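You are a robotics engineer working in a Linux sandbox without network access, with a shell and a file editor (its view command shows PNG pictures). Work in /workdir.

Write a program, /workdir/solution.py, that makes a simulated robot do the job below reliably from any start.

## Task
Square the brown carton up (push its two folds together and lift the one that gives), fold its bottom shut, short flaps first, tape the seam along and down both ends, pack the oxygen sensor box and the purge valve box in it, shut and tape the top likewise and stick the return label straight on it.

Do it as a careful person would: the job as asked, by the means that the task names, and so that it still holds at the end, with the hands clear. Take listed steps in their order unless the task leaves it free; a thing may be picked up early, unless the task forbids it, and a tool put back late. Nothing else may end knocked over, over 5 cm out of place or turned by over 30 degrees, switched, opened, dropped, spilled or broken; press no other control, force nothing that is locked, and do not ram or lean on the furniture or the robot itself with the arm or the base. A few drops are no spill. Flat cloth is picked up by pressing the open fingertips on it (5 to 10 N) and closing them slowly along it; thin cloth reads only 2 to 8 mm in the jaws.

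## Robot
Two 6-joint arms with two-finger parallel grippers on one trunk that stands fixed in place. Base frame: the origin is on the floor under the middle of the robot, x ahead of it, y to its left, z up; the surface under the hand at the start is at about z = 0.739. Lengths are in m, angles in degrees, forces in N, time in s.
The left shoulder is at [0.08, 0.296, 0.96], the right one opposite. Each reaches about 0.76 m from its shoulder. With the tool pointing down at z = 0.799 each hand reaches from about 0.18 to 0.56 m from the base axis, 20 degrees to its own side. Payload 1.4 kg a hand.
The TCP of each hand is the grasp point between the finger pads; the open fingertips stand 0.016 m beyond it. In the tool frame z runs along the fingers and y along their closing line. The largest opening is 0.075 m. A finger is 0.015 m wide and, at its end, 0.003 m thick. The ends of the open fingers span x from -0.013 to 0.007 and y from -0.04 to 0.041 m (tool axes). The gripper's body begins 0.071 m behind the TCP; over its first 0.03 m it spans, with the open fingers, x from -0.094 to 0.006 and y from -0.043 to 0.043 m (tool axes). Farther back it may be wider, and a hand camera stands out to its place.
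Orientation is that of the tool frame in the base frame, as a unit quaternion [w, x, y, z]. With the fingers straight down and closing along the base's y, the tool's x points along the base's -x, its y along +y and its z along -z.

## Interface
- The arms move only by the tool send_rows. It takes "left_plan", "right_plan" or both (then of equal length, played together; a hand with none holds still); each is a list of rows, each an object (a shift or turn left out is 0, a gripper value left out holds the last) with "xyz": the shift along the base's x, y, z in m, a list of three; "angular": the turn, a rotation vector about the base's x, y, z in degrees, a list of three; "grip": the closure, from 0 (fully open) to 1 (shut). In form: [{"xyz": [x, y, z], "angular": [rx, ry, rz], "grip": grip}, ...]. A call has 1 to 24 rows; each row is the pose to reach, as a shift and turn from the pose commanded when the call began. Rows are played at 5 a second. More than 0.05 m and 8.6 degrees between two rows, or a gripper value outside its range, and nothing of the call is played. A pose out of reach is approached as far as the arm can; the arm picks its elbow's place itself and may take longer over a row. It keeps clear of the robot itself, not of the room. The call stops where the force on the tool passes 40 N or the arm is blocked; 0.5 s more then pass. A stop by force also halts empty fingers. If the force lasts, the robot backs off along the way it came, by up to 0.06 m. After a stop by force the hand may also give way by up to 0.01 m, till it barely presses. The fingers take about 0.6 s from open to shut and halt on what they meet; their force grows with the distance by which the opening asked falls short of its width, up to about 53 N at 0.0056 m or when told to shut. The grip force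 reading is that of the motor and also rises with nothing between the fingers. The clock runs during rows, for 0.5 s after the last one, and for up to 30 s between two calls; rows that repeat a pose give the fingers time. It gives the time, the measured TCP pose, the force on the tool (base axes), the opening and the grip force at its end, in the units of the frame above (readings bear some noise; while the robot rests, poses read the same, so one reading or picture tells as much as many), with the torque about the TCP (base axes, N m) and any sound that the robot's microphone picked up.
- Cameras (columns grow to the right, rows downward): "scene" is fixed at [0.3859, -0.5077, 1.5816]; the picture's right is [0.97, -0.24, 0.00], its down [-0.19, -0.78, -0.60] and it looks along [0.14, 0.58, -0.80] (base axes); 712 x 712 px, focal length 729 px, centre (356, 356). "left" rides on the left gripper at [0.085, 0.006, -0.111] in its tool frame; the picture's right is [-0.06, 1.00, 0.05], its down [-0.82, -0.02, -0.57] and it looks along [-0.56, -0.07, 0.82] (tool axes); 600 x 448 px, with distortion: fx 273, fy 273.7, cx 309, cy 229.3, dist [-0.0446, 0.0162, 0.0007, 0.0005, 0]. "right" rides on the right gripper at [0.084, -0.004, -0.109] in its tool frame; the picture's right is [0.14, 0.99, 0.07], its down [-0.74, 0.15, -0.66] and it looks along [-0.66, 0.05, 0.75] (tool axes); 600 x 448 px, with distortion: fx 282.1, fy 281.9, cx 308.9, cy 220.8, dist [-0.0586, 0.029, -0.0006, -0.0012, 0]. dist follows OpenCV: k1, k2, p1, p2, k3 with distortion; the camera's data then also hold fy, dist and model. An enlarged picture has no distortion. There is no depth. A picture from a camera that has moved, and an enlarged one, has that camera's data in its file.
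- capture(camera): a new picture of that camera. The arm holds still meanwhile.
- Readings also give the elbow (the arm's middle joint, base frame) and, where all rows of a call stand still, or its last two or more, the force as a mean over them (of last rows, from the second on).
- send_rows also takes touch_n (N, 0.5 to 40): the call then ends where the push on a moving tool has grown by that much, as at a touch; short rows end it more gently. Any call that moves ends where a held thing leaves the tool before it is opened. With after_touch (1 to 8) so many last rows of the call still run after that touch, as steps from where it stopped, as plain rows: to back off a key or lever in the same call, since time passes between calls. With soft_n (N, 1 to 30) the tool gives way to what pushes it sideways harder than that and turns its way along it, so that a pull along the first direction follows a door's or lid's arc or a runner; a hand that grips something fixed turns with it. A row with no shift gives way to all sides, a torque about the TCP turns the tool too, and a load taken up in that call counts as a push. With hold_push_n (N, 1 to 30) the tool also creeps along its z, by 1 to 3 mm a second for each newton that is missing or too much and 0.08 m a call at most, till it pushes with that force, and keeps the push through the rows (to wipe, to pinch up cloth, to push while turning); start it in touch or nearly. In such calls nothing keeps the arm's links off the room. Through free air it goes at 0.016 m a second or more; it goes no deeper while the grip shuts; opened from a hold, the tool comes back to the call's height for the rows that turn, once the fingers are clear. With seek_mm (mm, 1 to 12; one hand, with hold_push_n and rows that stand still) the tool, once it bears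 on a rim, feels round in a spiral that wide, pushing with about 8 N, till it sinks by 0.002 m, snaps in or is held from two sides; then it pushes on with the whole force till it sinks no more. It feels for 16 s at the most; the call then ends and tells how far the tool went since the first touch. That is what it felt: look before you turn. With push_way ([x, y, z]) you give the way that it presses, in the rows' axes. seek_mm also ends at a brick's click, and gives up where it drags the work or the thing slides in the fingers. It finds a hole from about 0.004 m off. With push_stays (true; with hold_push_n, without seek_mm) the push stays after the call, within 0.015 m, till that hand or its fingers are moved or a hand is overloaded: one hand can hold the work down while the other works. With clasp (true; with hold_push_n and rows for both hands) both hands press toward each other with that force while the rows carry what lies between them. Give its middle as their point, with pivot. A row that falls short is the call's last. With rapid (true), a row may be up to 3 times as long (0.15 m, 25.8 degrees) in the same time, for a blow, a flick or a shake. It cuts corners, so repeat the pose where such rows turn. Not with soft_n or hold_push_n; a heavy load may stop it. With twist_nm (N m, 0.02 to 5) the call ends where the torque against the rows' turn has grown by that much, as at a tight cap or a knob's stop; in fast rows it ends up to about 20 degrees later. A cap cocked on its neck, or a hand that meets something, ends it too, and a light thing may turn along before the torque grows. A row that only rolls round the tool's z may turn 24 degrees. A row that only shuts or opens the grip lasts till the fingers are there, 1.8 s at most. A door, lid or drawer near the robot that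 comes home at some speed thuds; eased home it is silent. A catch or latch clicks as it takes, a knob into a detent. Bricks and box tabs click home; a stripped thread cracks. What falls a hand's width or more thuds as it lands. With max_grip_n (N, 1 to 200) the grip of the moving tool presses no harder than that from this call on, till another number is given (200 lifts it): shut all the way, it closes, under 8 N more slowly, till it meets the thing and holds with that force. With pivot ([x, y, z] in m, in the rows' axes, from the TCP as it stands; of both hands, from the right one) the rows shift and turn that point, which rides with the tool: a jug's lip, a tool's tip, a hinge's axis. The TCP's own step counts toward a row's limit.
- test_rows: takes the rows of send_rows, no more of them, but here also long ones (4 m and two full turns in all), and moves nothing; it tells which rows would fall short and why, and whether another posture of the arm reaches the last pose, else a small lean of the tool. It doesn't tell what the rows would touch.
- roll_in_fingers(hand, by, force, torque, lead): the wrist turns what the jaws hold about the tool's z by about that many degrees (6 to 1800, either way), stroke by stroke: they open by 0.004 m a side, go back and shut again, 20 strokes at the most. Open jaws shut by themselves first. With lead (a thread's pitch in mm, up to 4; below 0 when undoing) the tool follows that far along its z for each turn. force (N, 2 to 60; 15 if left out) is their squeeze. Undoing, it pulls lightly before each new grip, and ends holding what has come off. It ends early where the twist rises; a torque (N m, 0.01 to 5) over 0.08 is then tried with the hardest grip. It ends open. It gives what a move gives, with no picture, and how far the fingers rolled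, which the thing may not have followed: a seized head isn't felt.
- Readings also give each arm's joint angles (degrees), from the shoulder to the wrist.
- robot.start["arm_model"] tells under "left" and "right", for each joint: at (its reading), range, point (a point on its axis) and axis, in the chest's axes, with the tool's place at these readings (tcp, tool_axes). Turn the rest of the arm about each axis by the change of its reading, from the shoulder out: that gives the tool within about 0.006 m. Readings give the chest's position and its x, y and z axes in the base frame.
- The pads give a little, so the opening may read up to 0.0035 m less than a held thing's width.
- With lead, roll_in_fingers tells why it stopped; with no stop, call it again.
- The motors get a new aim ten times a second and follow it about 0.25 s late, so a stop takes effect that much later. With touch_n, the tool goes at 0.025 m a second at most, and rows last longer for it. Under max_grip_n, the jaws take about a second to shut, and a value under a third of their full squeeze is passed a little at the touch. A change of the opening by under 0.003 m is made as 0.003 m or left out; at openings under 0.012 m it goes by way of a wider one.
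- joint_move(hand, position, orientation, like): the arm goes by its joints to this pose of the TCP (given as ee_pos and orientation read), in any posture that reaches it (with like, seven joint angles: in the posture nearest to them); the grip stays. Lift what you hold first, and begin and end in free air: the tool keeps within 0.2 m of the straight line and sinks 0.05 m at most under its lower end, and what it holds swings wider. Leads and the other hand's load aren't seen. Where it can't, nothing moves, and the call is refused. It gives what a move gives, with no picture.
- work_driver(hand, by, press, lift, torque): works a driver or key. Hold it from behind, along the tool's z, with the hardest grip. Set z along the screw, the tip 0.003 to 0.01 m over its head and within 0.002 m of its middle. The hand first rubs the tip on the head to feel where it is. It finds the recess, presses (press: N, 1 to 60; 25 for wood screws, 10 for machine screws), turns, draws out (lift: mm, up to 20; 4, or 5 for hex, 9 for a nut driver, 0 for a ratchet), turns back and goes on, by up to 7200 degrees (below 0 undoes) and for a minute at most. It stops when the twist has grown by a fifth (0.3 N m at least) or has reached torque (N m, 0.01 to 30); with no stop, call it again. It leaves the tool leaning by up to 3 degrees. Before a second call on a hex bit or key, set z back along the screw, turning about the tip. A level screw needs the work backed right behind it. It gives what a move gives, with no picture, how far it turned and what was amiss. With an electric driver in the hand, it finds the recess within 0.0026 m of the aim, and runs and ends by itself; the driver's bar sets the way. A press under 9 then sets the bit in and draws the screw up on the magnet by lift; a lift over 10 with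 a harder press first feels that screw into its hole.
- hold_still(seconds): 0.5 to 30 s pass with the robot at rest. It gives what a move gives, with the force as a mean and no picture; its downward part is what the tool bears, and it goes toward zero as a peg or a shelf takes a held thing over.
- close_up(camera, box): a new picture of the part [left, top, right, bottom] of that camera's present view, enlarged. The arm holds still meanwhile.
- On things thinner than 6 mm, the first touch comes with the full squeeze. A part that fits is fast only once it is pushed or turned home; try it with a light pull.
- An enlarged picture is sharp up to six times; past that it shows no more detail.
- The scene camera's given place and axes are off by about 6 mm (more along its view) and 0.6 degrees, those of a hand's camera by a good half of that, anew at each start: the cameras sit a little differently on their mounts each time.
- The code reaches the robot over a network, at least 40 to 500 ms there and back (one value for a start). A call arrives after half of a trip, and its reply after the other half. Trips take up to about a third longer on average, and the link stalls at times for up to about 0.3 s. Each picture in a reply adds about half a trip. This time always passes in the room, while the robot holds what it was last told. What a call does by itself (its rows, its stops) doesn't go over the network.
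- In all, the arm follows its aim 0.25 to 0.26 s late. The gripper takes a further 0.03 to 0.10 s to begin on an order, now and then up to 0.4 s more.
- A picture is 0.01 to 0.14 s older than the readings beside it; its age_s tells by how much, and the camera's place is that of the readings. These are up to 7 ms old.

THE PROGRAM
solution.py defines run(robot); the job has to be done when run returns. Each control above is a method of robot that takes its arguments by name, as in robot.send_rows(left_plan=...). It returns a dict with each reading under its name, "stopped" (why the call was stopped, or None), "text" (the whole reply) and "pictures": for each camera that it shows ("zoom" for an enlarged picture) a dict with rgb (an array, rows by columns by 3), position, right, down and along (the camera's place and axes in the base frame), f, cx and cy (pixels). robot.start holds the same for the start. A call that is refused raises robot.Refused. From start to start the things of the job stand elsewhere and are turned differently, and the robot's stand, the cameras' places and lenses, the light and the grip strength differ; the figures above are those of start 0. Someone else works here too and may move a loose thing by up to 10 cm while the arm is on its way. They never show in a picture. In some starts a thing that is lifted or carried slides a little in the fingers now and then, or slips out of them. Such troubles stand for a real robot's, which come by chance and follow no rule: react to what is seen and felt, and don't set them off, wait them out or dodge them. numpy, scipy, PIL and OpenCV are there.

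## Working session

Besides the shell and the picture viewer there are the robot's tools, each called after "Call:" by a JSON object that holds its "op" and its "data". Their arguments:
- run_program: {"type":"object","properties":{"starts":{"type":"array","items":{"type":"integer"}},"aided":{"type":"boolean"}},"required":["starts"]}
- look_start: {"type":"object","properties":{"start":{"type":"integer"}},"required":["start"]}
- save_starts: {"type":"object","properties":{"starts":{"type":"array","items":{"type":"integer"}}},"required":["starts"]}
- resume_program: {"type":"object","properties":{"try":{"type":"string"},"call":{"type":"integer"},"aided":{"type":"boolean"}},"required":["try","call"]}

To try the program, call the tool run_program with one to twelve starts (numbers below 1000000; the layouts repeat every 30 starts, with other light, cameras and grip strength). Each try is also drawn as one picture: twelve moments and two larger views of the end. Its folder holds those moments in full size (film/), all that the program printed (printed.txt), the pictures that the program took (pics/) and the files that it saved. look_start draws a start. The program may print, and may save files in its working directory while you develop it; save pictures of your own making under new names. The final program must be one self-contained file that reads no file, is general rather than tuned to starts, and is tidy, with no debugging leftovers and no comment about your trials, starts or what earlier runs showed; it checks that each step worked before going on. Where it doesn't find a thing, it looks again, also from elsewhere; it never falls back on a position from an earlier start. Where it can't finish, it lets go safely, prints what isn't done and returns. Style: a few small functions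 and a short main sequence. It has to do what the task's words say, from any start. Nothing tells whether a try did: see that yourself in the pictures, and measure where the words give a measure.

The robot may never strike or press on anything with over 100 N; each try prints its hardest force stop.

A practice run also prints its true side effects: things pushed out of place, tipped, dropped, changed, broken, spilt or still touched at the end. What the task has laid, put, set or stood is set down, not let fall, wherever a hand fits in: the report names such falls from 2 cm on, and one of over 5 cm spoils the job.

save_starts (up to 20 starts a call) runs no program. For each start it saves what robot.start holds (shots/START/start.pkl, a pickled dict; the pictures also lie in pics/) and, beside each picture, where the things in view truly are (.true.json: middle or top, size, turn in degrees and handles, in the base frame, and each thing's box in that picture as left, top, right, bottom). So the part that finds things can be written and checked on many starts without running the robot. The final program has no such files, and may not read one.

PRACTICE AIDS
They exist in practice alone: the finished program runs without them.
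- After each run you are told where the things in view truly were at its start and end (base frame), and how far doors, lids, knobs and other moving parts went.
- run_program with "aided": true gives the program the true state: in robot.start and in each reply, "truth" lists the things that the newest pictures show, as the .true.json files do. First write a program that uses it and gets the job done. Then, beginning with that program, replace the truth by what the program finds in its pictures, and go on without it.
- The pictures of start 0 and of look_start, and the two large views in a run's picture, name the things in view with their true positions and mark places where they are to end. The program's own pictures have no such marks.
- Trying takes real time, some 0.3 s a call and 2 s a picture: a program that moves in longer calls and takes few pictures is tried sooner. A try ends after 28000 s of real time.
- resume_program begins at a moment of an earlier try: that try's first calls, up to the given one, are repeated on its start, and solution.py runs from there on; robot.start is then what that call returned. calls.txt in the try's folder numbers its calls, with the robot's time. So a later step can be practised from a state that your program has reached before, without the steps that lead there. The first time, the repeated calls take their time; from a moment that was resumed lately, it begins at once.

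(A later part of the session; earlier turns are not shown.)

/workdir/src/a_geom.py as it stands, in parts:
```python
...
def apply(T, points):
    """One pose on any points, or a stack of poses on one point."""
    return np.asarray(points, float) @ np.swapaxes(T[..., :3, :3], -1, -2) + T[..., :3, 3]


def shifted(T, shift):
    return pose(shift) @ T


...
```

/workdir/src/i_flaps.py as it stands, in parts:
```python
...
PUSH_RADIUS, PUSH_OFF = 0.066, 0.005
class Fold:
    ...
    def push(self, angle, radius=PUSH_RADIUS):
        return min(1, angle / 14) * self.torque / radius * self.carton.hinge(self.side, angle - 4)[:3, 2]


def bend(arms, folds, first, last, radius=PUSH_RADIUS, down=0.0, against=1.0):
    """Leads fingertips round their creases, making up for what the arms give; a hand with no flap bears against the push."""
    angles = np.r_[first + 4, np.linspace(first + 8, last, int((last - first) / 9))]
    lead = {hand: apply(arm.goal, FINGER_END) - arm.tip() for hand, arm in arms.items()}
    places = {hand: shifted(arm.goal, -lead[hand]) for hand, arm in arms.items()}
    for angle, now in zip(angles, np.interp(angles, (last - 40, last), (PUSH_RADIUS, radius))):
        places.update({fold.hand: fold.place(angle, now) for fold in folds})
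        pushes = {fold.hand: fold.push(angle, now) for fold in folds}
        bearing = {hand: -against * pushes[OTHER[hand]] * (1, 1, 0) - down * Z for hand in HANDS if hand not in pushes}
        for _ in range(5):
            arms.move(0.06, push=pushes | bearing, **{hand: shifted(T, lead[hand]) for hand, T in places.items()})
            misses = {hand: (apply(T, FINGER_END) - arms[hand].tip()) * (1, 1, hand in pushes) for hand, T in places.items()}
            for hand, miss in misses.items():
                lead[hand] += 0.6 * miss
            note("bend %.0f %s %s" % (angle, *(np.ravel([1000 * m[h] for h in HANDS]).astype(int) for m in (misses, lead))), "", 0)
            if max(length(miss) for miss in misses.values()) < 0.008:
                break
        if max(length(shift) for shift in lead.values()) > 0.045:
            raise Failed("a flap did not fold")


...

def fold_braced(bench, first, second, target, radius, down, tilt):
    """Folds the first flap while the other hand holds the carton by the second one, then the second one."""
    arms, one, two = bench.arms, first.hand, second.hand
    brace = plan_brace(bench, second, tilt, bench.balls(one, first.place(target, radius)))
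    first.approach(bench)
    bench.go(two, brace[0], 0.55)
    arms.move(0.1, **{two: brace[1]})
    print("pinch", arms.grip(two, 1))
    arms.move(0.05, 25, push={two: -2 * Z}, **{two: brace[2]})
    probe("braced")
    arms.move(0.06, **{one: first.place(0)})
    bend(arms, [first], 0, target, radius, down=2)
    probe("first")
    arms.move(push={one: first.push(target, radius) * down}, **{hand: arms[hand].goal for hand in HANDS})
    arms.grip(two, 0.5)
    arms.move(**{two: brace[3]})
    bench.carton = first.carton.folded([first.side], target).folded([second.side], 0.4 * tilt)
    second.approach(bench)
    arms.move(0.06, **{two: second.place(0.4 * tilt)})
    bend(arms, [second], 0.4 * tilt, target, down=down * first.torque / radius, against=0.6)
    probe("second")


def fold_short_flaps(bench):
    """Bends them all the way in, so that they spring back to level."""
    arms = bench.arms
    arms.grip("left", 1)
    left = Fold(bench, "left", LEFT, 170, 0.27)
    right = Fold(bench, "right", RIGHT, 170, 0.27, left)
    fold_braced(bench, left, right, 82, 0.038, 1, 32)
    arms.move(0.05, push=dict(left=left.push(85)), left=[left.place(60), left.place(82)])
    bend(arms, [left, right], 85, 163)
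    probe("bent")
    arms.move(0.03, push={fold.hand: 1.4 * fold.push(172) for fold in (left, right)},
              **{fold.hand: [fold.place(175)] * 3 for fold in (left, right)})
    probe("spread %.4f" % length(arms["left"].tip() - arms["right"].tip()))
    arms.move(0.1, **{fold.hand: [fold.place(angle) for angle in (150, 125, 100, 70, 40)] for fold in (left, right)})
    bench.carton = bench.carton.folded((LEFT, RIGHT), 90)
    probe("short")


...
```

```bash
cd /workdir && cat harness.py exp.py off.py dry.py lg.py dev.py sheet.py tmp/e.py; cat solution.py | tail -30
```

```text
"""development harness: logs calls, lets experiments resume."""
import os,sys,glob,pickle,time,json,numpy as np
np.set_printoptions(precision=3,suppress=True,linewidth=160)
def load(g):
    for f in sorted(glob.glob('/workdir/src/*.py')): exec(compile(open(f).read(),f,'exec'),g)
    wr=g['within_reach']
    def within_reach(hand,T):
        U=wr(hand,T)
        if U is not T:
            d=np.linalg.norm(U[:3,3]-T[:3,3]); a=np.linalg.norm(g['turn_of'](U[:3,:3]@T[:3,:3].T))
            if (d>0.003 or a>8) and g.get('_last')!=(hand,LOG[0].n): g['_last']=(hand,LOG[0].n); print(f'  clamp {hand} {d*1000:.0f}mm {a:.0f}deg',g['solve_joints'](hand,T)[0].round())
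        return U
    g['within_reach']=within_reach
LOG=[None]
class Log:
    def __init__(s,robot,n0=0):
        s.r=robot; s.start=robot.start; s.Refused=robot.Refused; s.n=n0; s.f=open('log.pkl','ab'); s.truth={}; s.t0=time.time()
        s.note(robot.start); s.hook=None; s.mem={}; s.A=None; LOG[0]=s
    def note(s,r):
        t=r.get('truth') if isinstance(r,dict) else None
        if t:
            s.fresh={x['name']:x for x in (t['things'] if isinstance(t,dict) else t)}
            s.truth.update(s.fresh)
    def __getattr__(s,name):
        fn=getattr(s.r,name)
        def call(**k):
            t=time.time(); r=fn(**k); s.n+=1; s.note(r)
            pickle.dump(dict(n=s.n,arms={h:dict(a.__dict__) for h,a in s.A.items()} if s.A else None,mem=s.mem,name=name,args=k,dt=time.time()-t,reply={a:b for a,b in r.items() if a!='pictures'},pics=list(r.get('pictures',{}))),s.f); s.f.flush()
            if r.get('stopped'): print(f'[{s.n}] STOPPED',r['stopped'][:150])
            for key in r:
                if 'reach' in key or 'clear' in key: print(f'[{s.n}]',key,r[key])
            if s.hook: s.hook(name,r)
            return r
        return call
def readlog(run):
    d=run if str(run).startswith('/') else '/workdir/runs/'+run if isinstance(run,str) else glob.glob(f'/workdir/runs/{int(run):03d}_*')[0]
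    out=[]
    with open(d+'/log.pkl','rb') as f:
        while True:
            try: out.append(pickle.load(f))
            except EOFError: return out
def state(R,tag='',cam='scene'):
    if cam: R.capture(camera=cam)
    T=R.fresh; c=T.get('brown carton',{})
    w=[(180-T['brown carton back wall']['now']) if 'back' in n else T[n]['now'] for n in T if n.endswith('wall')]
    f=lambda e:' '.join(f"{n[0].upper()}{T['brown carton %s %s flap'%(n,e)]['now']:.0f}" if 'brown carton %s %s flap'%(n,e) in T else n[0]+'?' for n in ('left','right','front','back'))
    print(f'[{R.n}] {tag}: c',c.get('centre'),'yaw',c.get('yaw'),'tilt',c.get('tilt'),'wall',w[:1],'bot',f('bottom'),'top',f('top'))
def save(R,**k): pickle.dump(k,open(f'state_{R.n}.pkl','wb'))
def restore(run,n):
    return pickle.load(open(glob.glob(f'/workdir/runs/{int(run):03d}_*')[0]+f'/state_{n}.pkl','rb'))

def begin(robot,g,run=None,n=0):
    R=Log(robot,n)
    if run:
        L=[l for l in readlog(run) if l['n']<=n]
        assert L[-1]['n']==n
        for l in L: R.note(l['reply']); pickle.dump(l,R.f)
        R.note(robot.start)
        if 'left_ee_pos' not in R.start: R.start=[l['reply'] for l in L if 'left_ee_pos' in l['reply']][-1]
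    A=g['Arms'](R); R.A=A
    if run:
        for h in A:
            A[h].__dict__.update(L[-1]['arms'][h]); A[h].note(R.start)
        R.mem=L[-1]['mem']
    return R,A
def mark(R,tag):
    R.hold_still(seconds=0.5); print('MARK',tag,R.n)
def calibrated(R,A,g):
    import dev
    views=g['look_around'](A); cal=g['Calibration'](A,views); c=R.truth['brown carton']
    C=cal.level_on(g['pose']([*c['centre'][:2],c['foot_top_z'][0]],g['rot']([0,0,1],c['yaw'])))
    R.mem['C']=C; R.mem['W']=C@g['inv'](g['pose']([*c['centre'][:2],c['foot_top_z'][0]],g['rot']([0,0,1],true_yaw(R))))
    dev.saveviews(views,R.truth); mark(R,'calibrated'); return C
def true_yaw(R):
    T=R.truth; d=np.subtract(T['brown carton back wall']['pivot'],T['brown carton']['centre']); return np.degrees(np.arctan2(d[1],d[0]))
SIDES=('front','right','back','left')
def true_carton(R,g,cam='scene'):
    """pose (in the program's frame), opening and flaps from the truth"""
    if cam: R.capture(camera=cam)
    T=R.truth; F=R.fresh
    w=[(180-F[n]['now']) if 'back' in n else F[n]['now'] for n in F if n.endswith('wall')]; th=w[0] if w else T['brown carton right wall']['now']
    fl=np.array([T.get(f'brown carton {s} {e} flap',{}).get('now',0) for e in ('bottom','top') for s in SIDES])
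    B=g['carton_blocks'](np.eye(4),th,fl); a=[];b=[]
    for k,s in enumerate(SIDES):
        for j,n in enumerate((f'brown carton {s} wall' if k else 'brown carton',f'brown carton {s} bottom flap',f'brown carton {s} top flap')):
            if n in F: a.append(B[3*k+j][0][:3,3]); b.append(F[n]['centre'])
    a,b=np.array(a),np.array(b); Rm=g['Rotation'].align_vectors(b-b.mean(0),a-a.mean(0))[0].as_matrix()
    return R.mem['W']@g['pose'](b.mean(0)-Rm@a.mean(0),Rm),th,fl
def true_blocks(R,g,skip=()):
    W=R.mem['W']; z=R.mem['C'][2,3]; pose,rot,vec=g['pose'],g['rot'],g['vec']
    B=[(pose((0.75,-0.2,z-0.05)),vec(0.5,1,0.05))]
    for n in ('oxygen sensor box','purge valve box','label feeder','return label','red tape gun'):
        if n in R.truth and n not in skip: t=R.truth[n]; B.append((W@pose(t['centre'],rot([0,0,1],t['yaw'])),np.array(t['size'])/2))
    return B
# helpers for experiments; exec'd into solution globals
import time,pickle
from harness import state,mark
def tip(p,R): return pose(vec(*p)-R@FINGER_END,R)
def other(A,h): o=A[OTHER[h]]; return arm_balls(o.hand,solve_joints(o.hand,o.goal)[0],o.width)
def fat(blocks,d=0.008): return [(T,h+d) for T,h in blocks]
def go(A,h,T,blocks,held=(),**k):
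    way,r=plan_way(h,A[h].goal,T,blocks,other(A,h),A[h].width,held)
    if r>0.7: print('  way risk',h,round(float(r),2))
    return A.move(0.22,40,**{h:way},**k)
ROLLER=vec(0.1425,-0.051,0)
def gun_at(p,forward,raise_):
    f=unit(forward); Rg=np.column_stack([f,Z,np.cross(f,Z)])@rot(Z,-raise_)
    return pose(p,Rg)@pose(-ROLLER)
def look_from(A,h,cam,P,env,M):
    def T(x): return pose(cam,leaning(*x.T))@pose(-M[:3,3])
    x,c=search(lambda x:risk(h,T(x),env,other(A,h),touching=0)+8*(1-((T(x)@M)[:,:3,:3]@unit([0,-0.42,1]))@unit(P-cam)),(-60,-120,-170),(120,120,170))
    if c>0.5: print('  look cost',c)
    go(A,h,T(x),env)
def zoom(R,A,h,P,half=70):
    v=View(A,h); p=np.clip(v.pixels(P),half,(600-half,448-half)); return R.close_up(camera=h,box=[int(a) for a in (p[0]-half,p[1]-half*.75,p[0]+half,p[1]+half*.75)])
DEV={}; QUIET=("bend",)
def note(what,hand,value,least=0.0):
    if value>=least and not what.startswith(QUIET): print(f'  {what} {hand} {value:.2f}')
def cdiff(a,b):
    d=difference(a.frame,b.frame); return f"d {(d[:3]*1000).round()} {d[3:].round(1)} open {a.opening-b.opening:.1f} flaps {(a.flaps-b.flaps).round()}"
def canon(t,e):
    alt=[t,Carton(t.frame@turned(Y,180),t.opening,t.flaps[[2,3,0,1,6,7,4,5]])]; alt+=[c.reversed() for c in alt]
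    return min(alt,key=lambda c:length(difference(c.frame,e.frame)[3:]))
def probe(tag,expect=None):
    R=DEV.get('R')
    if R is None or not R.truth: return
    e=expect or DEV['B'].carton; t=canon(Carton(*harness.true_carton(R,globals())),e); d=difference(t.frame,e.frame)
    print(f"[{R.n}] {tag}: off {(d[:3]*1000).round().astype(int)} {d[3:].round(1)} open {t.opening:.0f} flaps {t.flaps.round().astype(int)}",'F',*[R.A[h].force.round().astype(int) for h in HANDS]); return t
def resume(robot,run,n):
    R,A=harness.begin(robot,globals(),run,n); W=R.mem['W']; DEV['R']=R
    for h in HANDS:
        if np.allclose(getattr(A[h],'mount',np.eye(4)),np.eye(4)): View(A,h)
    things={k:(W@pose(t['centre'],rot(Z,t['yaw'])),np.array(t['size'])/2) for k,n in dict(blue='oxygen sensor box',green='purge valve box',feeder='label feeder',label='return label',gun='red tape gun').items() for t in [R.truth.get(n)] if t}
    B=DEV['B']=Bench(A,R.mem['C'][2,3],Carton(*harness.true_carton(R,globals())),things)
    return R,A,B
def sync(B): B.carton=canon(Carton(*harness.true_carton(DEV['R'],globals())),B.carton)
def taping(R,A,B):
    g=gun_grasp(1); F=B.carton.face(); U=F[:3,0]
    def Q(u,z,a,v=0): return gun_at(apply(F,(u,v,z)),U,a)@g
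    def rep(tag,cams=(),box=None):
        if 'R' not in DEV: return
        for c in cams: R.capture(camera=c)
        if box: R.close_up(camera='scene',box=box)
        print(R.n,tag,(1000*apply(inv(F),apply(A['right'].at(),A['right'].end))).round(),(A['right'].force@F[:3,:3]).round(1),[k for k in R.fresh if 'carton' not in k and k not in ('oxygen sensor box', 'purge valve box', 'return label', 'red tape gun', 'label feeder','leaflet')] or '',A.reply.get('heard',''))
    return F,U,Q,rep
def probe_tape():
    if 'R' not in DEV: return
    R=DEV['R']; A=R.A; F=DEV['B'].carton.face()
    print(R.n,(1000*apply(inv(F),apply(A['right'].at(),A['right'].end))).round().astype(int),(A['right'].force@F[:3,:3]).round().astype(int),A.reply.get('heard','').replace(', ',''))
def spot(B,x,y,a,end): return pose((x,y,B.level),rot(Z,a)@rot(X,90*end))
NAMES=dict(blue='oxygen sensor box',green='purge valve box',feeder='label feeder',label='return label',gun='red tape gun')
def true_thing(k):
    R=DEV['R']; t=R.truth[NAMES[k]]; return R.mem['W']@pose(t['centre'],rot(Z,t['yaw'])),np.array(t['size'])/2
import sys,types; sys.path.insert(0,'/workdir')
import harness,dev; harness.load(globals()); exec(open('/workdir/exp.py').read())
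def note(*a): pass
def fake(carton,things={}):
    arms={h:types.SimpleNamespace(hand=h,goal=tool_pose(h,vec(40*SIDE[h],-20,100,60,0,0)),width=0.0,held=()) for h in HANDS}
    return Bench(arms,0.74,carton.at_height(0.74),dict(things))
def lying(x,y,a,t=0,flaps=np.zeros(8),opening=90): return Carton(pose((x,y,0.9),rot(Z,a)@rot(X,t)),opening,flaps).at_height(0.74)
def layout(s):
    T=dev.truth(s); c=T.get('brown carton')
    if not c: return None
    things={k:(pose((*t['centre'][:2],0.74+t['size'][2]/2),rot(Z,t['yaw'])),np.array(t['size'])/2) for k,n in dict(blue='oxygen sensor box',green='purge valve box',feeder='label feeder',gun='red tape gun').items() for t in [T.get(n)] if t}
    return c['centre'][0],c['centre'][1],c['yaw'],things
class FakeRobot:
    """plays rows without physics"""
    def __init__(s,start): s.start=start; s.r=dict(start); s.n=0; s.T={h:read_pose(start,h) for h in HANDS}; harness.LOG[0]=s
    def send_rows(s,**k):
        s.n+=1
        for h in HANDS:
            if h+'_plan' in k:
                a=s.A[h]; T=inv(a.stand)@a.goal; q=solve_joints(h,T)[0]; f=link_frames(h,q); T=tool_pose(h,q-a.zero-joint_give(weight_torques(f)+a.burden(f),a.way))
                s.r[h+'_ee_pos']=T[:3,3]; s.r[h+'_orientation']=np.roll(Rotation.from_matrix(T[:3,:3]).as_quat(),1)
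                if 'grip' in k[h+'_plan'][-1]: s.r[h+'_grip_width']=0.075*(1-k[h+'_plan'][-1]['grip'])
        return dict(s.r,stopped=None,text='')
def dry(run,n):
    L=[l for l in harness.readlog(run) if l['n']<=n]; st=[l['reply'] for l in L if 'left_ee_pos' in l['reply']][-1]
    R=FakeRobot(st); A=R.A=Arms(R)
    for h in A: A[h].__dict__.update(L[-1]['arms'][h]); A[h].note(st)
    R.mem=L[-1]['mem']; R.truth={}
    for l in L: harness.Log.note(R,l['reply'])
    W=R.mem['W']; things={k:(W@pose(t['centre'],rot(Z,t['yaw'])),np.array(t['size'])/2) for k,n in dict(blue='oxygen sensor box',green='purge valve box',feeder='label feeder',label='return label',gun='red tape gun').items() for t in [R.truth.get(n)] if t}
    return R,A,Bench(A,R.mem['C'][2,3],Carton(*harness.true_carton(R,globals(),None)),things)
def note(what,hand,value,least=0.0):
    if not what.startswith('bend'): print(f'  {what} {hand} {value:.2f}')
def why(hand,T,blocks,balls=None,width=0.0,held=(),touching=6):
    q,spare=solve_joints(hand,T); m,r=arm_balls(hand,q,width,held)
    names=['fing']*24+['body']*9+['wrist']*3+['brack']*4+['cam']+['l3']*3+['fore']*4+['elbow']+['upper']*2+['held']*len(held)
    o=[]
    for tag,bl,ba in (('table',blocks[:1],None),('things',blocks[1:],None),('trunk',TRUNK,None),('arm',[],balls)):
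        g=gaps(m,r,bl,ba); k=touching+np.argmin((g/np.clip(r,0.005,0.022))[touching:])
        if g[k]<0.6*np.clip(r[k],0.005,0.022): o.append('%s-%s %.0f'%(names[k],tag,1000*g[k]))
    return '%s spare %.0f %s'%(q.round().astype(int),spare,' '.join(o))
exec(open('/workdir/off.py').read()); exec(open('/workdir/tmp/e.py').read())
def mark(*a): pass
ex(*dry(*FROM))
import sys
exec(open('/workdir/off.py').read())
run=sys.argv[1]; run=int(run) if run.isdigit() else run
a,b=int(sys.argv[2]),int(sys.argv[3])
for l in harness.readlog(run):
    r=l['reply']
    if a<=l['n']<=b and 'left_ee_pos' in r:
        tips=[]
        for h in HANDS:
            arm=Arm.__new__(Arm); arm.__dict__.update(l['arms'][h]); arm.note(r); p=apply(arm.at(),arm.end); tips.append((p,((p-apply(arm.goal,arm.end))*1000).round().astype(int),arm.force.round().astype(int),round(arm.width,3)))
        print(l['n'],l['name'][:4],r.get('t'),*tips[0],'|',*tips[1],'d %.3f'%length(tips[0][0]-tips[1][0]),[ (k,v) for k,v in r.items() if not k.startswith(('left','right','chest','t','pic','stop'))] or '')
import json,pickle,numpy as np,cv2
def truth(s):
    T={}
    for c in ['scene','right','left']:
        for t in json.load(open(f'/workdir/shots/{s}/pics/000_{c}.true.json'))['things']: T[t['name']]=t
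    return T
def start(s): return pickle.load(open(f'/workdir/shots/{s}/start.pkl','rb'))
def loadpic(path):
    p=json.load(open(path[:-4]+'.json'))
    p={k:(np.array(v) if isinstance(v,list) else v) for k,v in p.items()}
    p['rgb']=cv2.imread(path)[:,:,::-1].copy()
    return p
def project(p,P):
    d=np.asarray(P,float)-p['position']
    z=d@p['along']; z=np.where(z>1e-3,z,np.nan)
    x=d@p['right']/z; y=d@p['down']/z
    if 'dist' in p:
        k1,k2,p1,p2,k3=p['dist']; r=x*x+y*y; g=1+k1*r+k2*r*r+k3*r**3
        x,y=x*g+2*p1*x*y+p2*(r+2*x*x),y*g+p1*(r+2*y*y)+2*p2*x*y
    return np.stack([p['cx']+p['f']*x,p['cy']+p.get('fy',p['f'])*y],-1)
def topview(p,z,x0=0.0,x1=1.0,y0=-0.9,y1=0.6,res=0.003):
    X,Y=np.meshgrid(np.arange(x1,x0,-res),np.arange(y1,y0,-res),indexing='ij')
    uv=np.nan_to_num(project(p,np.stack([X,Y,np.full_like(X,z)],-1)),nan=-9).astype(np.float32)-0.5
    return cv2.remap(p['rgb'],uv[...,0],uv[...,1],cv2.INTER_LINEAR)
def views(run,g,name='views.pkl'):
    vs,T=pickle.load(open(f'/workdir/runs/{run}/{name}','rb')); out=[]
    for d in vs:
        v=g['View'].__new__(g['View']); v.__dict__.update(d); out.append(v); v.maps={}
        v.tones=np.log(cv2.GaussianBlur(v.rgb,(0,0),0.7).astype(np.float32)+60)
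        if 'hidden' not in d:
            import types; v.widths=dict(left=0,right=0); v.hidden=g['robot_mask'](v,{h:types.SimpleNamespace(zero=np.zeros(6)) for h in ('left','right')})
    return out,T
def tile(ims,cols,path='/workdir/tmp/s.png',w=None):
    if w: ims=[cv2.resize(i,(w,int(i.shape[0]*w/i.shape[1])),interpolation=cv2.INTER_AREA) for i in ims]
    H=max(i.shape[0] for i in ims); W=max(i.shape[1] for i in ims); S=np.zeros((H*((len(ims)+cols-1)//cols),W*min(cols,len(ims)),3),np.uint8)
    for k,i in enumerate(ims): S[H*(k//cols):H*(k//cols)+i.shape[0],W*(k%cols):W*(k%cols)+i.shape[1]]=i if i.ndim==3 else i[...,None]
    cv2.imwrite(path,S[:,:,::-1])
def line(im,px,col=(0,255,0),closed=False):
    px=np.asarray(px); 
    if closed: px=np.r_[px,px[:1]]
    for a,b in zip(px,px[1:]):
        if abs(np.r_[a,b]).max()<5000: cv2.line(im,tuple((a*16).astype(int)),tuple((b*16).astype(int)),col,1,cv2.LINE_AA,4)

def saveviews(vs,T,name='views.pkl'): pickle.dump(([{k:x for k,x in v.__dict__.items() if k not in('tones','maps')} for v in vs],T),open(name,'wb'))
def overlay(g,v,blocks,colour='brown',reach=4,spacing=0.008):
    im=v.rgb.copy(); im[v.hidden>0]=im[v.hidden>0]//2+np.array([0,0,50],np.uint8)
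    index,local,at,way,found=g['find_edges'](v,blocks,colour,reach,spacing)
    if len(index):
        px=v.pixels(g['on_blocks'](blocks,index,local))
        for p,a,f in zip(px,at,found): cv2.circle(im,tuple((p*16).astype(int)),20,(0,255,0) if f and np.linalg.norm(p-a)<2 else (255,0,0),-1,cv2.LINE_AA,4)
    return im
import sys
from PIL import Image, ImageDraw
def sheet(files,out,cols=3,w=None,label=True):
    ims=[Image.open(f).convert('RGB') for f in files]
    if w: ims=[i.resize((w,int(i.height*w/i.width)),Image.LANCZOS) for i in ims]
    W=max(i.width for i in ims);H=max(i.height for i in ims)
    rows=(len(ims)+cols-1)//cols
    S=Image.new('RGB',(W*min(cols,len(ims)),H*rows))
    for k,i in enumerate(ims):
        if label:
            d=ImageDraw.Draw(i); d.rectangle([0,0,110,12],fill=(0,0,0)); d.text((2,0),files[k].split('/')[-1][:-4],fill=(255,255,0))
        S.paste(i,(W*(k%cols),H*(k//cols)))
    S.save(out)
if __name__=='__main__':
    sheet(sys.argv[3:],'tmp/s.png',int(sys.argv[1]),int(sys.argv[2]) or None)
def ex(R,A,B):
    real='R' in DEV; B.gun=R.mem['gun']; B.things['gun']=(B.gun,vec(0.154, 0.063, 0.029))
    B.carton=B.carton.reversed()
    if real:
        def hook(name,r):
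            if r.get('stopped') and 'left the' in r['stopped']: R.capture(camera='scene'); print(R.fresh.get('red tape gun')); raise SystemExit
        R.hook=hook
    fold_long_flaps(B)
    if real: sync(B); mark(R,'long')
    tape_seam(B,take_gun(B,1))
    put_gun(B,gun_grasp(1),B.gun)
    if real: probe('parked'); sync(B); mark(R,'parked')
FROM=('068_start0',350)
import sys; sys.path.insert(0,'/workdir')
import harness,dev; harness.load(globals()); exec(open('/workdir/exp.py').read()); exec(open('/workdir/tmp/e.py').read())
def run(robot):
    ex(*resume(robot,*FROM))
```

```bash
cd /workdir && ls runs/069_start0 runs/069_start0/pics | head -40; cat runs/069_start0/printed.txt; python3 lg.py 69 350 420 | cut -c1-170
```

```text
runs/069_start0:
calls.txt
film
film.png
log.pkl
pics
printed.txt
solution.py

runs/069_start0/pics:
405_scene.json
405_scene.png
412_scene.json
412_scene.png
429_scene.json
429_scene.png
pinch 0.0027
[358] braced: off [0 0 1] [-0.4 -0.3  0. ] open 88 flaps [ 0 99  0 96 90 90 90 90] F [ 7 -5  3] [ 0 -1  2]
[375] first: off [3 6 0] [ 0.2  0.1 -0.2] open 88 flaps [90 99  2 96 90 90 90 90] F [2 2 0] [2 0 5]
Traceback (most recent call last):
  File "solution.py", line 4, in run
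    ex(*resume(robot,*FROM))
    ~~^^^^^^^^^^^^^^^^^^^^^^
  File "<string>", line 8, in ex
  File "/workdir/src/i_flaps.py", line 129, in fold_long_flaps
    fold_braced(bench, right, left, 90, PUSH_RADIUS, 2, 0)
    ~~~~~~~~~~~^^^^^^^^^^^^^^^^^^^^^^^^^^^^^^^^^^^^^^^^^^^
  File "/workdir/src/i_flaps.py", line 97, in fold_braced
    bend(arms, [second], 0.4 * tilt, target, down=down * first.torque / radius, against=0.6)
    ~~~~^^^^^^^^^^^^^^^^^^^^^^^^^^^^^^^^^^^^^^^^^^^^^^^^^^^^^^^^^^^^^^^^^^^^^^^^^^^^^^^^^^^^
  File "/workdir/src/i_flaps.py", line 57, in bend
    raise Failed("a flap did not fold")
<run_path>.Failed: a flap did not fold
350 hold 544.9 [0.354 0.025 0.891] [ 2 -2  1] [ 2 -2  0] 0.0 | [ 0.436 -0.122  0.888] [ 1 -2 -1] [ 0  1 -2] 0.0 d 0.169 
352 send 549.7 [0.354 0.025 0.891] [ 1 -2  1] [ 2 -3  1] 0.0 | [ 0.287 -0.112  0.946] [ 2 -1  2] [1 0 1] 0.0 d 0.162 
353 send 551.0 [0.354 0.025 0.891] [ 1 -2  1] [ 1 -3  1] 0.0 | [ 0.289 -0.108  0.905] [0 0 1] [ 0 -1  1] 0.0 d 0.149 
354 send 554.3 [ 0.464 -0.002  0.949] [ 0 -1  1] [-8  4 -4] 0.034 | [ 0.289 -0.108  0.905] [0 0 1] [ 1 -1  1] 0.0 d 0.210 
355 send 555.5 [ 0.463 -0.     0.898] [0 0 0] [ 4 -2  2] 0.034 | [ 0.289 -0.108  0.905] [0 0 1] [ 0 -1  1] 0.0 d 0.205 
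356 send 556.6 [ 0.463 -0.     0.898] [0 0 0] [ 4 -2  0] 0.003 | [ 0.289 -0.108  0.905] [0 0 1] [0 0 2] 0.0 d 0.206 
357 send 557.5 [0.463 0.001 0.899] [ 1 -1  1] [ 7 -5  3] 0.003 | [ 0.289 -0.108  0.905] [0 0 1] [ 0 -1  2] 0.0 d 0.206 
359 send 559.0 [0.463 0.002 0.899] [ 1 -1  1] [ 5 -4  2] 0.003 | [ 0.31  -0.095  0.904] [-1  0  0] [-2 -2  0] 0.0 d 0.181 
360 send 560.0 [ 0.461 -0.     0.898] [-1 -3  1] [ 5 -3  1] 0.003 | [ 0.318 -0.092  0.907] [3 0 3] [-3 -1  2] 0.0 d 0.171 
361 send 560.9 [ 0.461 -0.001  0.898] [-2 -4  1] [3 0 1] 0.003 | [ 0.322 -0.089  0.908] [5 0 5] [-2 -2  1] 0.0 d 0.165 
362 send 561.8 [ 0.46  -0.     0.898] [-4 -5  0] [ 6 -1  1] 0.003 | [ 0.33  -0.085  0.905] [ 7 -1  5] [-4 -3  2] 0.0 d 0.155 
363 send 562.6 [0.461 0.001 0.897] [-4 -5  0] [-3  7  0] 0.003 | [ 0.329 -0.08   0.892] [-1 -2 -3] [-7 -5  3] 0.0 d 0.155 
364 send 563.5 [0.462 0.001 0.897] [-4 -5  0] [0 4 1] 0.003 | [ 0.331 -0.079  0.895] [-3 -1 -5] [-5 -2 -1] 0.0 d 0.154 
365 send 564.4 [0.463 0.002 0.898] [-3 -4  0] [3 4 0] 0.003 | [ 0.338 -0.075  0.89 ] [-6 -3 -9] [-8 -5  4] 0.0 d 0.147 
366 send 565.2 [0.464 0.002 0.898] [-2 -4  0] [4 2 3] 0.003 | [ 0.338 -0.075  0.889] [ -9  -3 -13] [-5 -4  2] 0.0 d 0.147 
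367 send 566.1 [0.464 0.003 0.898] [-1 -2  0] [6 2 3] 0.003 | [ 0.339 -0.075  0.889] [-11  -4 -17] [-6 -4 -1] 0.0 d 0.147 
368 send 566.9 [0.466 0.005 0.898] [1 0 0] [4 3 2] 0.003 | [ 0.348 -0.07   0.886] [-13  -5 -18] [-10  -5   4] 0.0 d 0.140 
369 send 567.9 [0.466 0.005 0.898] [3 2 0] [3 3 0] 0.003 | [ 0.354 -0.066  0.879] [-15  -5 -20] [-5 -5  6] 0.0 d 0.133 
370 send 568.8 [0.466 0.005 0.898] [5 4 0] [6 0 4] 0.003 | [ 0.36  -0.062  0.872] [-16  -5 -21] [-3 -4  5] 0.0 d 0.127 
371 send 569.6 [0.465 0.004 0.898] [6 6 0] [ 8 -2  4] 0.003 | [ 0.374 -0.056  0.874] [ -7  -2 -11] [-2 -2  5] 0.0 d 0.112 
372 send 570.5 [0.465 0.004 0.898] [7 7 0] [7 0 4] 0.003 | [ 0.372 -0.057  0.87 ] [-5 -2 -9] [-1 -2  7] 0.0 d 0.114 
373 send 571.6 [0.465 0.004 0.898] [8 8 0] [6 0 3] 0.003 | [ 0.372 -0.056  0.858] [-5 -2 -8] [ 0 -1  7] 0.0 d 0.117 
374 send 572.9 [0.464 0.003 0.898] [9 9 0] [2 2 0] 0.003 | [ 0.372 -0.057  0.844] [ -5  -3 -10] [2 0 5] 0.0 d 0.122 
376 send 574.2 [0.464 0.004 0.898] [ 9 10  0] [ 0  4 -1] 0.003 | [ 0.372 -0.057  0.843] [ -5  -4 -11] [ 0  0 12] 0.0 d 0.123 
377 send 575.4 [ 0.459 -0.003  0.898] [4 3 0] [2 1 0] 0.037 | [ 0.372 -0.057  0.843] [ -5  -4 -11] [ 0 -1 11] 0.0 d 0.116 
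378 send 576.5 [0.463 0.001 0.948] [ 1 -1  0] [-5  3 -2] 0.037 | [ 0.372 -0.057  0.843] [ -5  -4 -11] [ 1  0 12] 0.0 d 0.151 
379 send 579.0 [0.493 0.022 0.942] [ 0  0 -2] [ 2 -1  2] 0.0 | [ 0.372 -0.057  0.843] [ -5  -4 -11] [ 1  0 11] 0.0 d 0.175 
380 send 580.2 [0.489 0.019 0.903] [ 0  0 -1] [ 5 -1  0] 0.0 | [ 0.372 -0.057  0.843] [ -5  -4 -11] [ 1 -1 11] 0.0 d 0.152 
381 send 581.5 [0.47  0.007 0.904] [2 1 0] [ 5 -1  1] 0.0 | [ 0.372 -0.057  0.843] [ -5  -4 -11] [ 0  0 11] 0.0 d 0.132 
382 send 582.5 [0.465 0.004 0.904] [4 2 0] [ 0  2 -1] 0.0 | [ 0.372 -0.057  0.843] [ -5  -4 -11] [ 0 -1 10] 0.0 d 0.127 
383 send 583.5 [0.461 0.001 0.903] [ 4  2 -1] [7 2 1] 0.0 | [ 0.375 -0.058  0.843] [ -3  -4 -11] [ 0  0 11] 0.0 d 0.121 
384 send 584.4 [ 0.435 -0.013  0.903] [-13  -7   0] [10  0  3] 0.0 | [ 0.379 -0.06   0.842] [  3  -7 -12] [ 0  0 10] 0.0 d 0.095 
385 send 585.4 [ 0.437 -0.012  0.903] [-20 -11  -1] [2 1 0] 0.0 | [ 0.379 -0.06   0.842] [  8  -8 -12] [0 0 8] 0.0 d 0.096 
386 send 586.2 [ 0.439 -0.009  0.901] [-27 -13  -2] [-4  1 -1] 0.0 | [ 0.379 -0.06   0.842] [ 11 -10 -12] [3 0 8] 0.0 d 0.098 
387 send 587.1 [ 0.441 -0.006  0.901] [-32 -13  -3] [-6  1  0] 0.0 | [ 0.378 -0.06   0.842] [ 14 -11 -12] [4 0 7] 0.0 d 0.101 
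388 send 588.0 [ 0.442 -0.007  0.9  ] [-37 -15  -6] [-5  2  0] 0.0 | [ 0.376 -0.06   0.842] [ 16 -13 -12] [ 5 -1  5] 0.0 d 0.102 
389 send 589.0 [ 0.442 -0.007  0.895] [-34 -10  -9] [ 7 -1  1] 0.0 | [ 0.375 -0.06   0.842] [ 18 -15 -12] [ 5 -1  5] 0.0 d 0.101 
390 send 589.8 [ 0.441 -0.008  0.89 ] [-27  -4 -13] [ 7 -1  1] 0.0 | [ 0.375 -0.06   0.842] [ 19 -16 -12] [ 4 -2  7] 0.0 d 0.097 
391 send 590.7 [ 0.44  -0.009  0.89 ] [-25  -1 -16] [6 0 2] 0.0 | [ 0.374 -0.06   0.842] [ 20 -18 -12] [ 3 -3  7] 0.0 d 0.097 
392 send 591.5 [ 0.439 -0.009  0.89 ] [-22   2 -19] [5 1 1] 0.0 | [ 0.374 -0.06   0.842] [ 21 -20 -12] [ 2 -4  8] 0.0 d 0.096 
393 send 592.4 [ 0.438 -0.01   0.89 ] [-20   5 -22] [6 2 1] 0.0 | [ 0.374 -0.06   0.842] [ 22 -21 -12] [ 3 -4  8] 0.0 d 0.095 
394 send 593.3 [ 0.438 -0.011  0.891] [-19   7 -25] [6 2 0] 0.0 | [ 0.374 -0.06   0.842] [ 23 -23 -12] [ 2 -6 10] 0.0 d 0.094 
395 send 594.4 [ 0.435 -0.012  0.89 ] [-12  13 -22] [7 4 0] 0.0 | [ 0.373 -0.059  0.842] [ 23 -24 -12] [ 2 -6  9] 0.0 d 0.092 
396 send 595.2 [ 0.433 -0.014  0.89 ] [ -9  16 -22] [7 4 3] 0.0 | [ 0.373 -0.059  0.842] [ 23 -24 -12] [ 2 -4  8] 0.0 d 0.089 
397 send 596.1 [ 0.433 -0.015  0.89 ] [ -6  18 -22] [7 4 2] 0.0 | [ 0.373 -0.058  0.842] [ 24 -24 -12] [ 1 -6 10] 0.0 d 0.088 
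398 send 597.4 [ 0.433 -0.02   0.886] [  4  21 -18] [4 6 4] 0.0 | [ 0.373 -0.058  0.842] [ 24 -25 -12] [ 2 -6 10] 0.0 d 0.084 
399 send 598.2 [ 0.433 -0.02   0.887] [ 11  23 -15] [9 5 4] 0.0 | [ 0.373 -0.058  0.842] [ 24 -25 -12] [ 2 -6 11] 0.0 d 0.084 
400 send 599.1 [ 0.429 -0.022  0.885] [ 15  23 -14] [8 5 5] 0.0 | [ 0.373 -0.058  0.842] [ 25 -26 -13] [ 2 -6  9] 0.0 d 0.080 
401 send 600.0 [ 0.425 -0.025  0.884] [ 15  21 -14] [10  5  5] 0.0 | [ 0.373 -0.058  0.842] [ 25 -26 -13] [ 4 -5 10] 0.0 d 0.074 
402 send 601.0 [ 0.416 -0.033  0.88 ] [15 16 -9] [9 2 6] 0.0 | [ 0.363 -0.054  0.839] [ 15 -22 -15] [ 1 -6 10] 0.0 d 0.070 
403 send 601.9 [ 0.414 -0.034  0.879] [14 11 -6] [7 1 5] 0.0 | [ 0.362 -0.051  0.839] [  9 -17 -15] [-3 -5 12] 0.0 d 0.068 
404 send 602.9 [ 0.414 -0.034  0.879] [13  8 -3] [5 2 5] 0.0 | [ 0.363 -0.051  0.839] [  4 -13 -15] [-2 -4 13] 0.0 d 0.068 
405 send 603.7 [ 0.414 -0.034  0.879] [12  4  0] [5 2 6] 0.0 | [ 0.363 -0.051  0.839] [ -1 -10 -15] [-4 -3 12] 0.0 d 0.067 
406 send 604.6 [ 0.415 -0.033  0.879] [12  0  2] [6 0 5] 0.0 | [ 0.365 -0.052  0.839] [ -5  -7 -15] [-6 -3 12] 0.0 d 0.067 
407 send 605.7 [ 0.422 -0.029  0.868] [23  4  4] [6 2 6] 0.0 | [ 0.365 -0.053  0.839] [-10  -5 -15] [-2  0 11] 0.0 d 0.068 
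408 send 606.5 [ 0.421 -0.029  0.868] [29  4  6] [7 2 7] 0.0 | [ 0.365 -0.052  0.838] [-14  -1 -16] [-4  0 13] 0.0 d 0.068 
409 send 607.6 [ 0.42  -0.029  0.868] [34  5  8] [9 2 5] 0.0 | [ 0.365 -0.052  0.839] [-18   1 -15] [-5  1 13] 0.0 d 0.066 
410 send 608.5 [ 0.42  -0.029  0.868] [39  6 10] [9 2 7] 0.0 | [ 0.365 -0.052  0.839] [-22   4 -15] [-4  2 12] 0.0 d 0.066 
411 send 609.3 [ 0.42  -0.029  0.868] [44  6 12] [10  2  6] 0.0 | [ 0.365 -0.053  0.839] [-26   7 -16] [-4  4 12] 0.0 d 0.066 
412 send 610.4 [ 0.422 -0.031  0.862] [55  7 17] [8 4 8] 0.0 | [ 0.365 -0.054  0.838] [-30   9 -16] [-6  4 11] 0.0 d 0.065 
413 send 611.2 [ 0.42  -0.032  0.862] [61  7 21] [10  2  8] 0.0 | [ 0.364 -0.056  0.838] [-35   9 -16] [-7  2 14] 0.0 d 0.065 
414 send 612.2 [ 0.419 -0.032  0.862] [67  7 25] [11  3  8] 0.0 | [ 0.364 -0.056  0.838] [-40  10 -16] [-6  3 14] 0.0 d 0.064 
415 send 613.1 [ 0.419 -0.032  0.861] [74  7 29] [11  4  9] 0.0 | [ 0.364 -0.056  0.838] [-44  11 -16] [-8  2 15] 0.0 d 0.064 
416 send 614.0 [ 0.419 -0.032  0.861] [80  7 32] [13  2  8] 0.0 | [ 0.365 -0.056  0.838] [-48  12 -16] [-8  2 16] 0.0 d 0.063 
```

```bash
cd /workdir && python3 - <<'E'
s=open('src/i_flaps.py').read()
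s=s.replace('''def bend(arms, folds, first, last, radius=PUSH_RADIUS, down=0.0, against=1.0):
    """Leads fingertips round their creases, making up for what the arms give; a hand with no flap bears against the push."""
    angles = np.r_[first + 4, np.linspace(first + 8, last, int((last - first) / 9))]
    lead = {hand: apply(arm.goal, FINGER_END) - arm.tip() for hand, arm in arms.items()}
    places = {hand: shifted(arm.goal, -lead[hand]) for hand, arm in arms.items()}
''','''def bend(arms, folds, first, last, radius=PUSH_RADIUS, down=0.0, against=0.0):
    """Leads fingertips round their creases, making up for what the arms give; the other hand may bear against the push."""
    angles = np.r_[first + 4, np.linspace(first + 8, last, int((last - first) / 9))]
    hands = HANDS if against else [fold.hand for fold in folds]
    lead = {hand: apply(arms[hand].goal, FINGER_END) - arms[hand].tip() for hand in hands}
    places = {hand: shifted(arms[hand].goal, -lead[hand]) for hand in hands}
''')
s=s.replace("- down * Z for hand in HANDS if hand not in pushes}","- down * Z for hand in hands if hand not in pushes}")
s=s.replace("for h in HANDS]).astype(int)","for h in hands]).astype(int)")
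s=s.replace("def fold_braced(bench, first, second, target, radius, down, tilt):","def fold_braced(bench, first, second, target, radius, down, tilt, against):")
s=s.replace("radius, against=0.6)","radius, against=against)")
s=s.replace("82, 0.038, 1, 32)","82, 0.038, 1, 32, 0.6)")
s=s.replace("90, PUSH_RADIUS, 2, 0)","90, 0.055, 3, 0, 0)")
open('src/i_flaps.py','w').write(s)
E
python3 dry.py
```

```text
  fold left 0.03
  fold right 0.00
  brace [-0.436  0.509] left 0.19
  way right 0.01
  way left 0.00
pinch 0.0
  way left 0.00
  way right 0.01
gun width 0.0
  way right 0.01
  beside [ -0.082   0.065   2.268 -37.178 -40.867] left 0.06
  way left 0.00
  way left 0.00
  way right 0.01
```

Call:
{"op": "resume_program", "data": {"try": "068_start0", "call": 350, "aided": true}}

```text
start 0: the program crashed; ended at 591 s after 41 calls; force stops 0; side effects: ship carton back top is still touched; ship carton front top is still touched; picture: runs/070_start0/film.png
truly, at the start (base frame, m): brown carton middle [0.465, -0.003, 0.741], turned -92.0 degrees; oxygen sensor box middle [0.473, 0.309, 0.757], turned 55.0 degrees; brown carton inside top [0.42, -0.001, 0.827], turned -92.0 degrees; purge valve box middle [0.351, 0.18, 0.76], turned -25.0 degrees; return label middle [0.58, 0.249, 0.814], turned -88.0 degrees; brown carton front bottom flap middle [0.371, 0.001, 0.741], turned to 0.0 degrees (shut 90.0, open 0.0); brown carton left bottom flap middle [0.376, 0.036, 0.748], turned to 0.0 degrees (shut 90.0, open 0.0); brown carton back bottom flap middle [0.364, -0.168, 0.751], turned to 0.0 degrees (shut 90.0, open 0.0); brown carton right bottom flap middle [0.366, -0.204, 0.744], turned to -0.0 degrees (shut 90.0, open 0.0); brown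 carton left wall middle [0.466, 0.033, 0.748], turned to 2.0 degrees (shut 90.0, open 0.0); brown carton back wall middle [0.458, -0.172, 0.751], turned to 178.0 degrees (shut 90.0, open 0.0); brown carton right wall middle [0.456, -0.208, 0.744], turned to 2.0 degrees (shut 90.0, open 0.0); brown carton left top flap middle [0.556, 0.029, 0.748], turned to 0.0 degrees (shut 90.0, open 0.0); brown carton front top flap middle [0.558, -0.006, 0.741], turned to 0.0 degrees (shut 90.0, open 0.0); brown carton back top flap middle [0.551, -0.176, 0.751], turned to 0.0 degrees (shut 90.0, open 0.0); label feeder middle [0.606, 0.25, 0.776], turned -88.0 degrees
truly, at the end (base frame, m): brown carton middle [0.485, 0.01, 0.791], turned -57.0 degrees; oxygen sensor box middle [0.413, -0.031, 0.807], turned 31.0 degrees; return label middle [0.58, 0.249, 0.814], turned -88.0 degrees; brown carton back top flap middle [0.372, -0.056, 0.842], turned to 90.4 degrees (shut 90.0, open 0.0); brown carton front top flap middle [0.477, 0.005, 0.884], turned to 12.5 degrees (shut 90.0, open 0.0); brown carton back wall middle [0.336, -0.08, 0.791], turned to 87.9 degrees (shut 90.0, open 0.0); brown carton right top flap middle [0.455, -0.1, 0.831], turned to 99.1 degrees (shut 90.0, open 0.0); brown carton left top flap middle [0.366, 0.03, 0.833], turned to 96.4 degrees (shut 90.0, open 0.0); brown carton right wall middle [0.477, -0.137, 0.791], turned to 92.1 degrees (shut 90.0, open 0.0); brown carton left bottom flap middle [0.366, 0.03, 0.744], turned to 89.7 degrees (shut 90.0, open 0.0); brown carton left wall middle [0.343, 0.067, 0.791], turned to 92.1 degrees (shut 90.0, open 0.0); label feeder middle [0.606, 0.25, 0.776], turned -88.0 degrees; red tape gun middle [0.453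, -0.483, 0.768], turned 65.0 degrees; leaflet middle [0.837, -0.071, 0.872], turned -88.0 degrees
truly, parts that move: brown carton front bottom flap turns from 90 (shut) to 0 (open) degrees: 0 at the start, 0 to 90 on the way, 90 at the end; brown carton left bottom flap turns from 90 (shut) to 0 (open) degrees: 0 at the start, 0 to 89.8 on the way, 89.7 at the end; brown carton back bottom flap turns from 90 (shut) to 0 (open) degrees: 0 at the start, 0 to 90 on the way, 90 at the end; brown carton right bottom flap turns from 90 (shut) to 0 (open) degrees: -0 at the start, -0 to -0 on the way, -0 at the end; brown carton left wall turns from 90 (shut) to 0 (open) degrees: 2 at the start, 2 to 92.1 on the way, 92.1 at the end; brown carton back wall turns from 90 (shut) to 0 (open) degrees: 178 at the start, 87.9 to 178 on the way, 87.9 at the end; brown carton right wall turns from 90 (shut) to 0 (open) degrees: 2 at the start, 2 to 92.1 on the way, 92.1 at the end; brown carton left top flap turns from 90 (shut) to 0 (open) degrees: 0 at the start, 0 to 96.4 on the way, 96.4 at the end
pinch 0.0027
[358] braced: off [0 0 1] [-0.2 -0.3  0.1] open 88 flaps [ 0 99  0 96 90 90 90 90] F [ 6 -4  3] [0 0 2]
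[377] first: off [18 17  0] [0.1 0.  1.7] open 88 flaps [81 99  3 96 90 90 90 90] F [ 0  1 -1] [-1  0 10]
Traceback (most recent call last):
  File "solution.py", line 4, in run
    ex(*resume(robot,*FROM))
    ~~^^^^^^^^^^^^^^^^^^^^^^
  File "<string>", line 8, in ex
  File "/workdir/src/i_flaps.py", line 130, in fold_long_flaps
    fold_braced(bench, right, left, 90, 0.055, 3, 0, 0)
    ~~~~~~~~~~~^^^^^^^^^^^^^^^^^^^^^^^^^^^^^^^^^^^^^^^^
  File "/workdir/src/i_flaps.py", line 98, in fold_braced
    bend(arms, [second], 0.4 * tilt, target, down=down * first.torque / radius, against=against)
    ~~~~^^^^^^^^^^^^^^^^^^^^^^^^^^^^^^^^^^^^^^^^^^^^^^^^^^^^^^^^^^^^^^^^^^^^^^^^^^^^^^^^^^^^^^^^
  File "/workdir/src/i_flaps.py", line 58, in bend
    raise Failed("a flap did not fold")
<run_path>.Failed: a flap did not fold
```

```bash
cd /workdir && python3 lg.py 70 358 420 | cut -c1-170
```

```text
359 send 558.9 [0.462 0.001 0.898] [ 0 -1  0] [ 3 -3  2] 0.003 | [ 0.31  -0.095  0.904] [ 0 -1  0] [-2 -1  0] 0.0 d 0.181 
360 send 559.7 [0.463 0.002 0.898] [ 1 -1  0] [ 2 -3  1] 0.003 | [ 0.317 -0.092  0.906] [ 3 -1  2] [-4 -1 -1] 0.0 d 0.174 
361 send 560.6 [0.465 0.005 0.898] [3 3 0] [ 5 -2  2] 0.003 | [ 0.322 -0.089  0.907] [5 0 4] [-4 -1  0] 0.0 d 0.172 
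362 send 561.5 [0.468 0.008 0.897] [6 5 0] [-2  2 -1] 0.003 | [ 0.333 -0.085  0.906] [ 9 -1  6] [-5 -1 -1] 0.0 d 0.164 
363 send 562.3 [0.471 0.011 0.898] [9 8 0] [2 1 2] 0.003 | [ 0.339 -0.078  0.905] [10  0 10] [-4 -4  4] 0.0 d 0.159 
364 send 563.2 [0.473 0.013 0.898] [11 10  0] [ 3  1 -1] 0.003 | [ 0.347 -0.072  0.904] [13  1 16] [-7 -4  5] 0.0 d 0.152 
365 send 564.1 [0.474 0.013 0.898] [12 11  0] [2 1 0] 0.003 | [ 0.347 -0.072  0.902] [15  2 19] [-2 -3  6] 0.0 d 0.153 
366 send 565.0 [0.474 0.014 0.898] [12 11  0] [1 0 0] 0.003 | [ 0.353 -0.068  0.895] [15  2 21] [-7 -4  8] 0.0 d 0.147 
367 send 566.1 [0.474 0.014 0.898] [12 11  0] [2 1 0] 0.003 | [ 0.36  -0.062  0.889] [18  5 27] [-3 -2  8] 0.0 d 0.137 
368 send 567.0 [0.474 0.014 0.898] [12 11  0] [ 2  1 -1] 0.003 | [ 0.358 -0.064  0.885] [18  5 27] [-2  0  9] 0.0 d 0.140 
369 send 567.8 [0.474 0.014 0.898] [12 11  0] [ 2  0 -1] 0.003 | [ 0.361 -0.062  0.877] [18  5 30] [-3 -1 10] 0.0 d 0.138 
370 send 568.9 [0.475 0.014 0.898] [13 12  0] [3 0 0] 0.003 | [ 0.354 -0.06   0.853] [10  6 19] [-3 -4 10] 0.0 d 0.148 
371 send 569.8 [0.475 0.014 0.897] [13 12  0] [1 1 1] 0.003 | [ 0.352 -0.062  0.853] [ 4  5 12] [-5 -1  7] 0.0 d 0.151 
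372 send 570.6 [0.475 0.014 0.897] [13 12  0] [2 2 0] 0.003 | [ 0.356 -0.065  0.854] [1 2 7] [-4 -1  6] 0.0 d 0.149 
373 send 571.5 [0.475 0.014 0.897] [13 12  0] [1 3 0] 0.003 | [ 0.357 -0.064  0.855] [-2  1  3] [-3 -2  4] 0.0 d 0.148 
374 send 572.5 [0.475 0.014 0.897] [13 12  0] [2 1 0] 0.003 | [ 0.358 -0.063  0.856] [-3  0 -1] [-4 -2  5] 0.0 d 0.146 
375 send 573.3 [0.475 0.014 0.897] [13 12  0] [1 1 0] 0.003 | [ 0.362 -0.06   0.855] [-3  2  3] [-3 -3 11] 0.0 d 0.142 
376 send 574.2 [0.475 0.014 0.897] [13 12  0] [ 0  1 -1] 0.003 | [ 0.362 -0.06   0.848] [-3  3  6] [-1  0 10] 0.0 d 0.144 
378 send 575.9 [0.475 0.014 0.898] [13 12  0] [-1  2  1] 0.003 | [ 0.364 -0.065  0.838] [-1 -2 -4] [-1  0 22] 0.0 d 0.149 
379 send 577.1 [0.468 0.007 0.897] [6 5 0] [-1  2 -2] 0.037 | [ 0.364 -0.065  0.838] [-1 -2 -4] [-1  1 22] 0.0 d 0.140 
380 send 578.2 [0.466 0.005 0.948] [4 2 0] [-6  5 -3] 0.037 | [ 0.364 -0.065  0.838] [-1 -2 -4] [-1  0 23] 0.0 d 0.166 
381 send 580.7 [0.492 0.023 0.944] [-1  0  0] [ 2 -1  2] 0.0 | [ 0.364 -0.065  0.838] [ 0 -2 -4] [ 0  1 23] 0.0 d 0.188 
382 send 581.9 [0.489 0.019 0.904] [ 0 -1  0] [ 6 -1  0] 0.0 | [ 0.364 -0.065  0.838] [-1 -2 -4] [ 0  1 22] 0.0 d 0.164 
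383 send 583.2 [0.482 0.014 0.904] [14  8  1] [6 0 1] 0.0 | [ 0.364 -0.065  0.838] [ 0 -2 -4] [ 0  1 23] 0.0 d 0.156 
384 send 584.3 [0.473 0.008 0.903] [23 12  0] [ 6  2 -1] 0.0 | [ 0.364 -0.065  0.838] [ 0 -2 -4] [-1  1 22] 0.0 d 0.146 
385 send 585.1 [0.471 0.006 0.904] [26 13  1] [11  3  0] 0.0 | [ 0.364 -0.065  0.838] [ 0 -2 -4] [ 0  0 22] 0.0 d 0.144 
386 send 586.0 [ 0.459 -0.001  0.906] [23  9  3] [12  2  0] 0.0 | [ 0.365 -0.065  0.839] [ 1 -2 -3] [ 0  1 22] 0.0 d 0.131 
387 send 586.9 [ 0.402 -0.028  0.899] [-27 -14  -2] [ 0 -2  1] 0.0 | [ 0.365 -0.065  0.838] [ 0 -2 -4] [ 1  1 21] 0.0 d 0.080 
388 send 588.1 [ 0.417 -0.014  0.898] [-41 -14  -5] [-6  1 -1] 0.0 | [ 0.365 -0.065  0.838] [ 0 -2 -4] [ 0  1 22] 0.0 d 0.094 
389 send 589.2 [ 0.436 -0.011  0.902] [-42 -16  -4] [-5  1 -2] 0.0 | [ 0.365 -0.065  0.838] [ 0 -2 -4] [ 0  1 22] 0.0 d 0.110 
390 send 590.1 [ 0.442 -0.009  0.905] [-45 -19  -1] [-6  1 -1] 0.0 | [ 0.365 -0.065  0.838] [ 0 -2 -4] [-1  1 22] 0.0 d 0.117 
391 send 590.9 [ 0.445 -0.008  0.906] [-48 -20   1] [0 0 2] 0.0 | [ 0.365 -0.065  0.838] [ 0 -2 -4] [ 0  1 22] 0.0 d 0.120 
```

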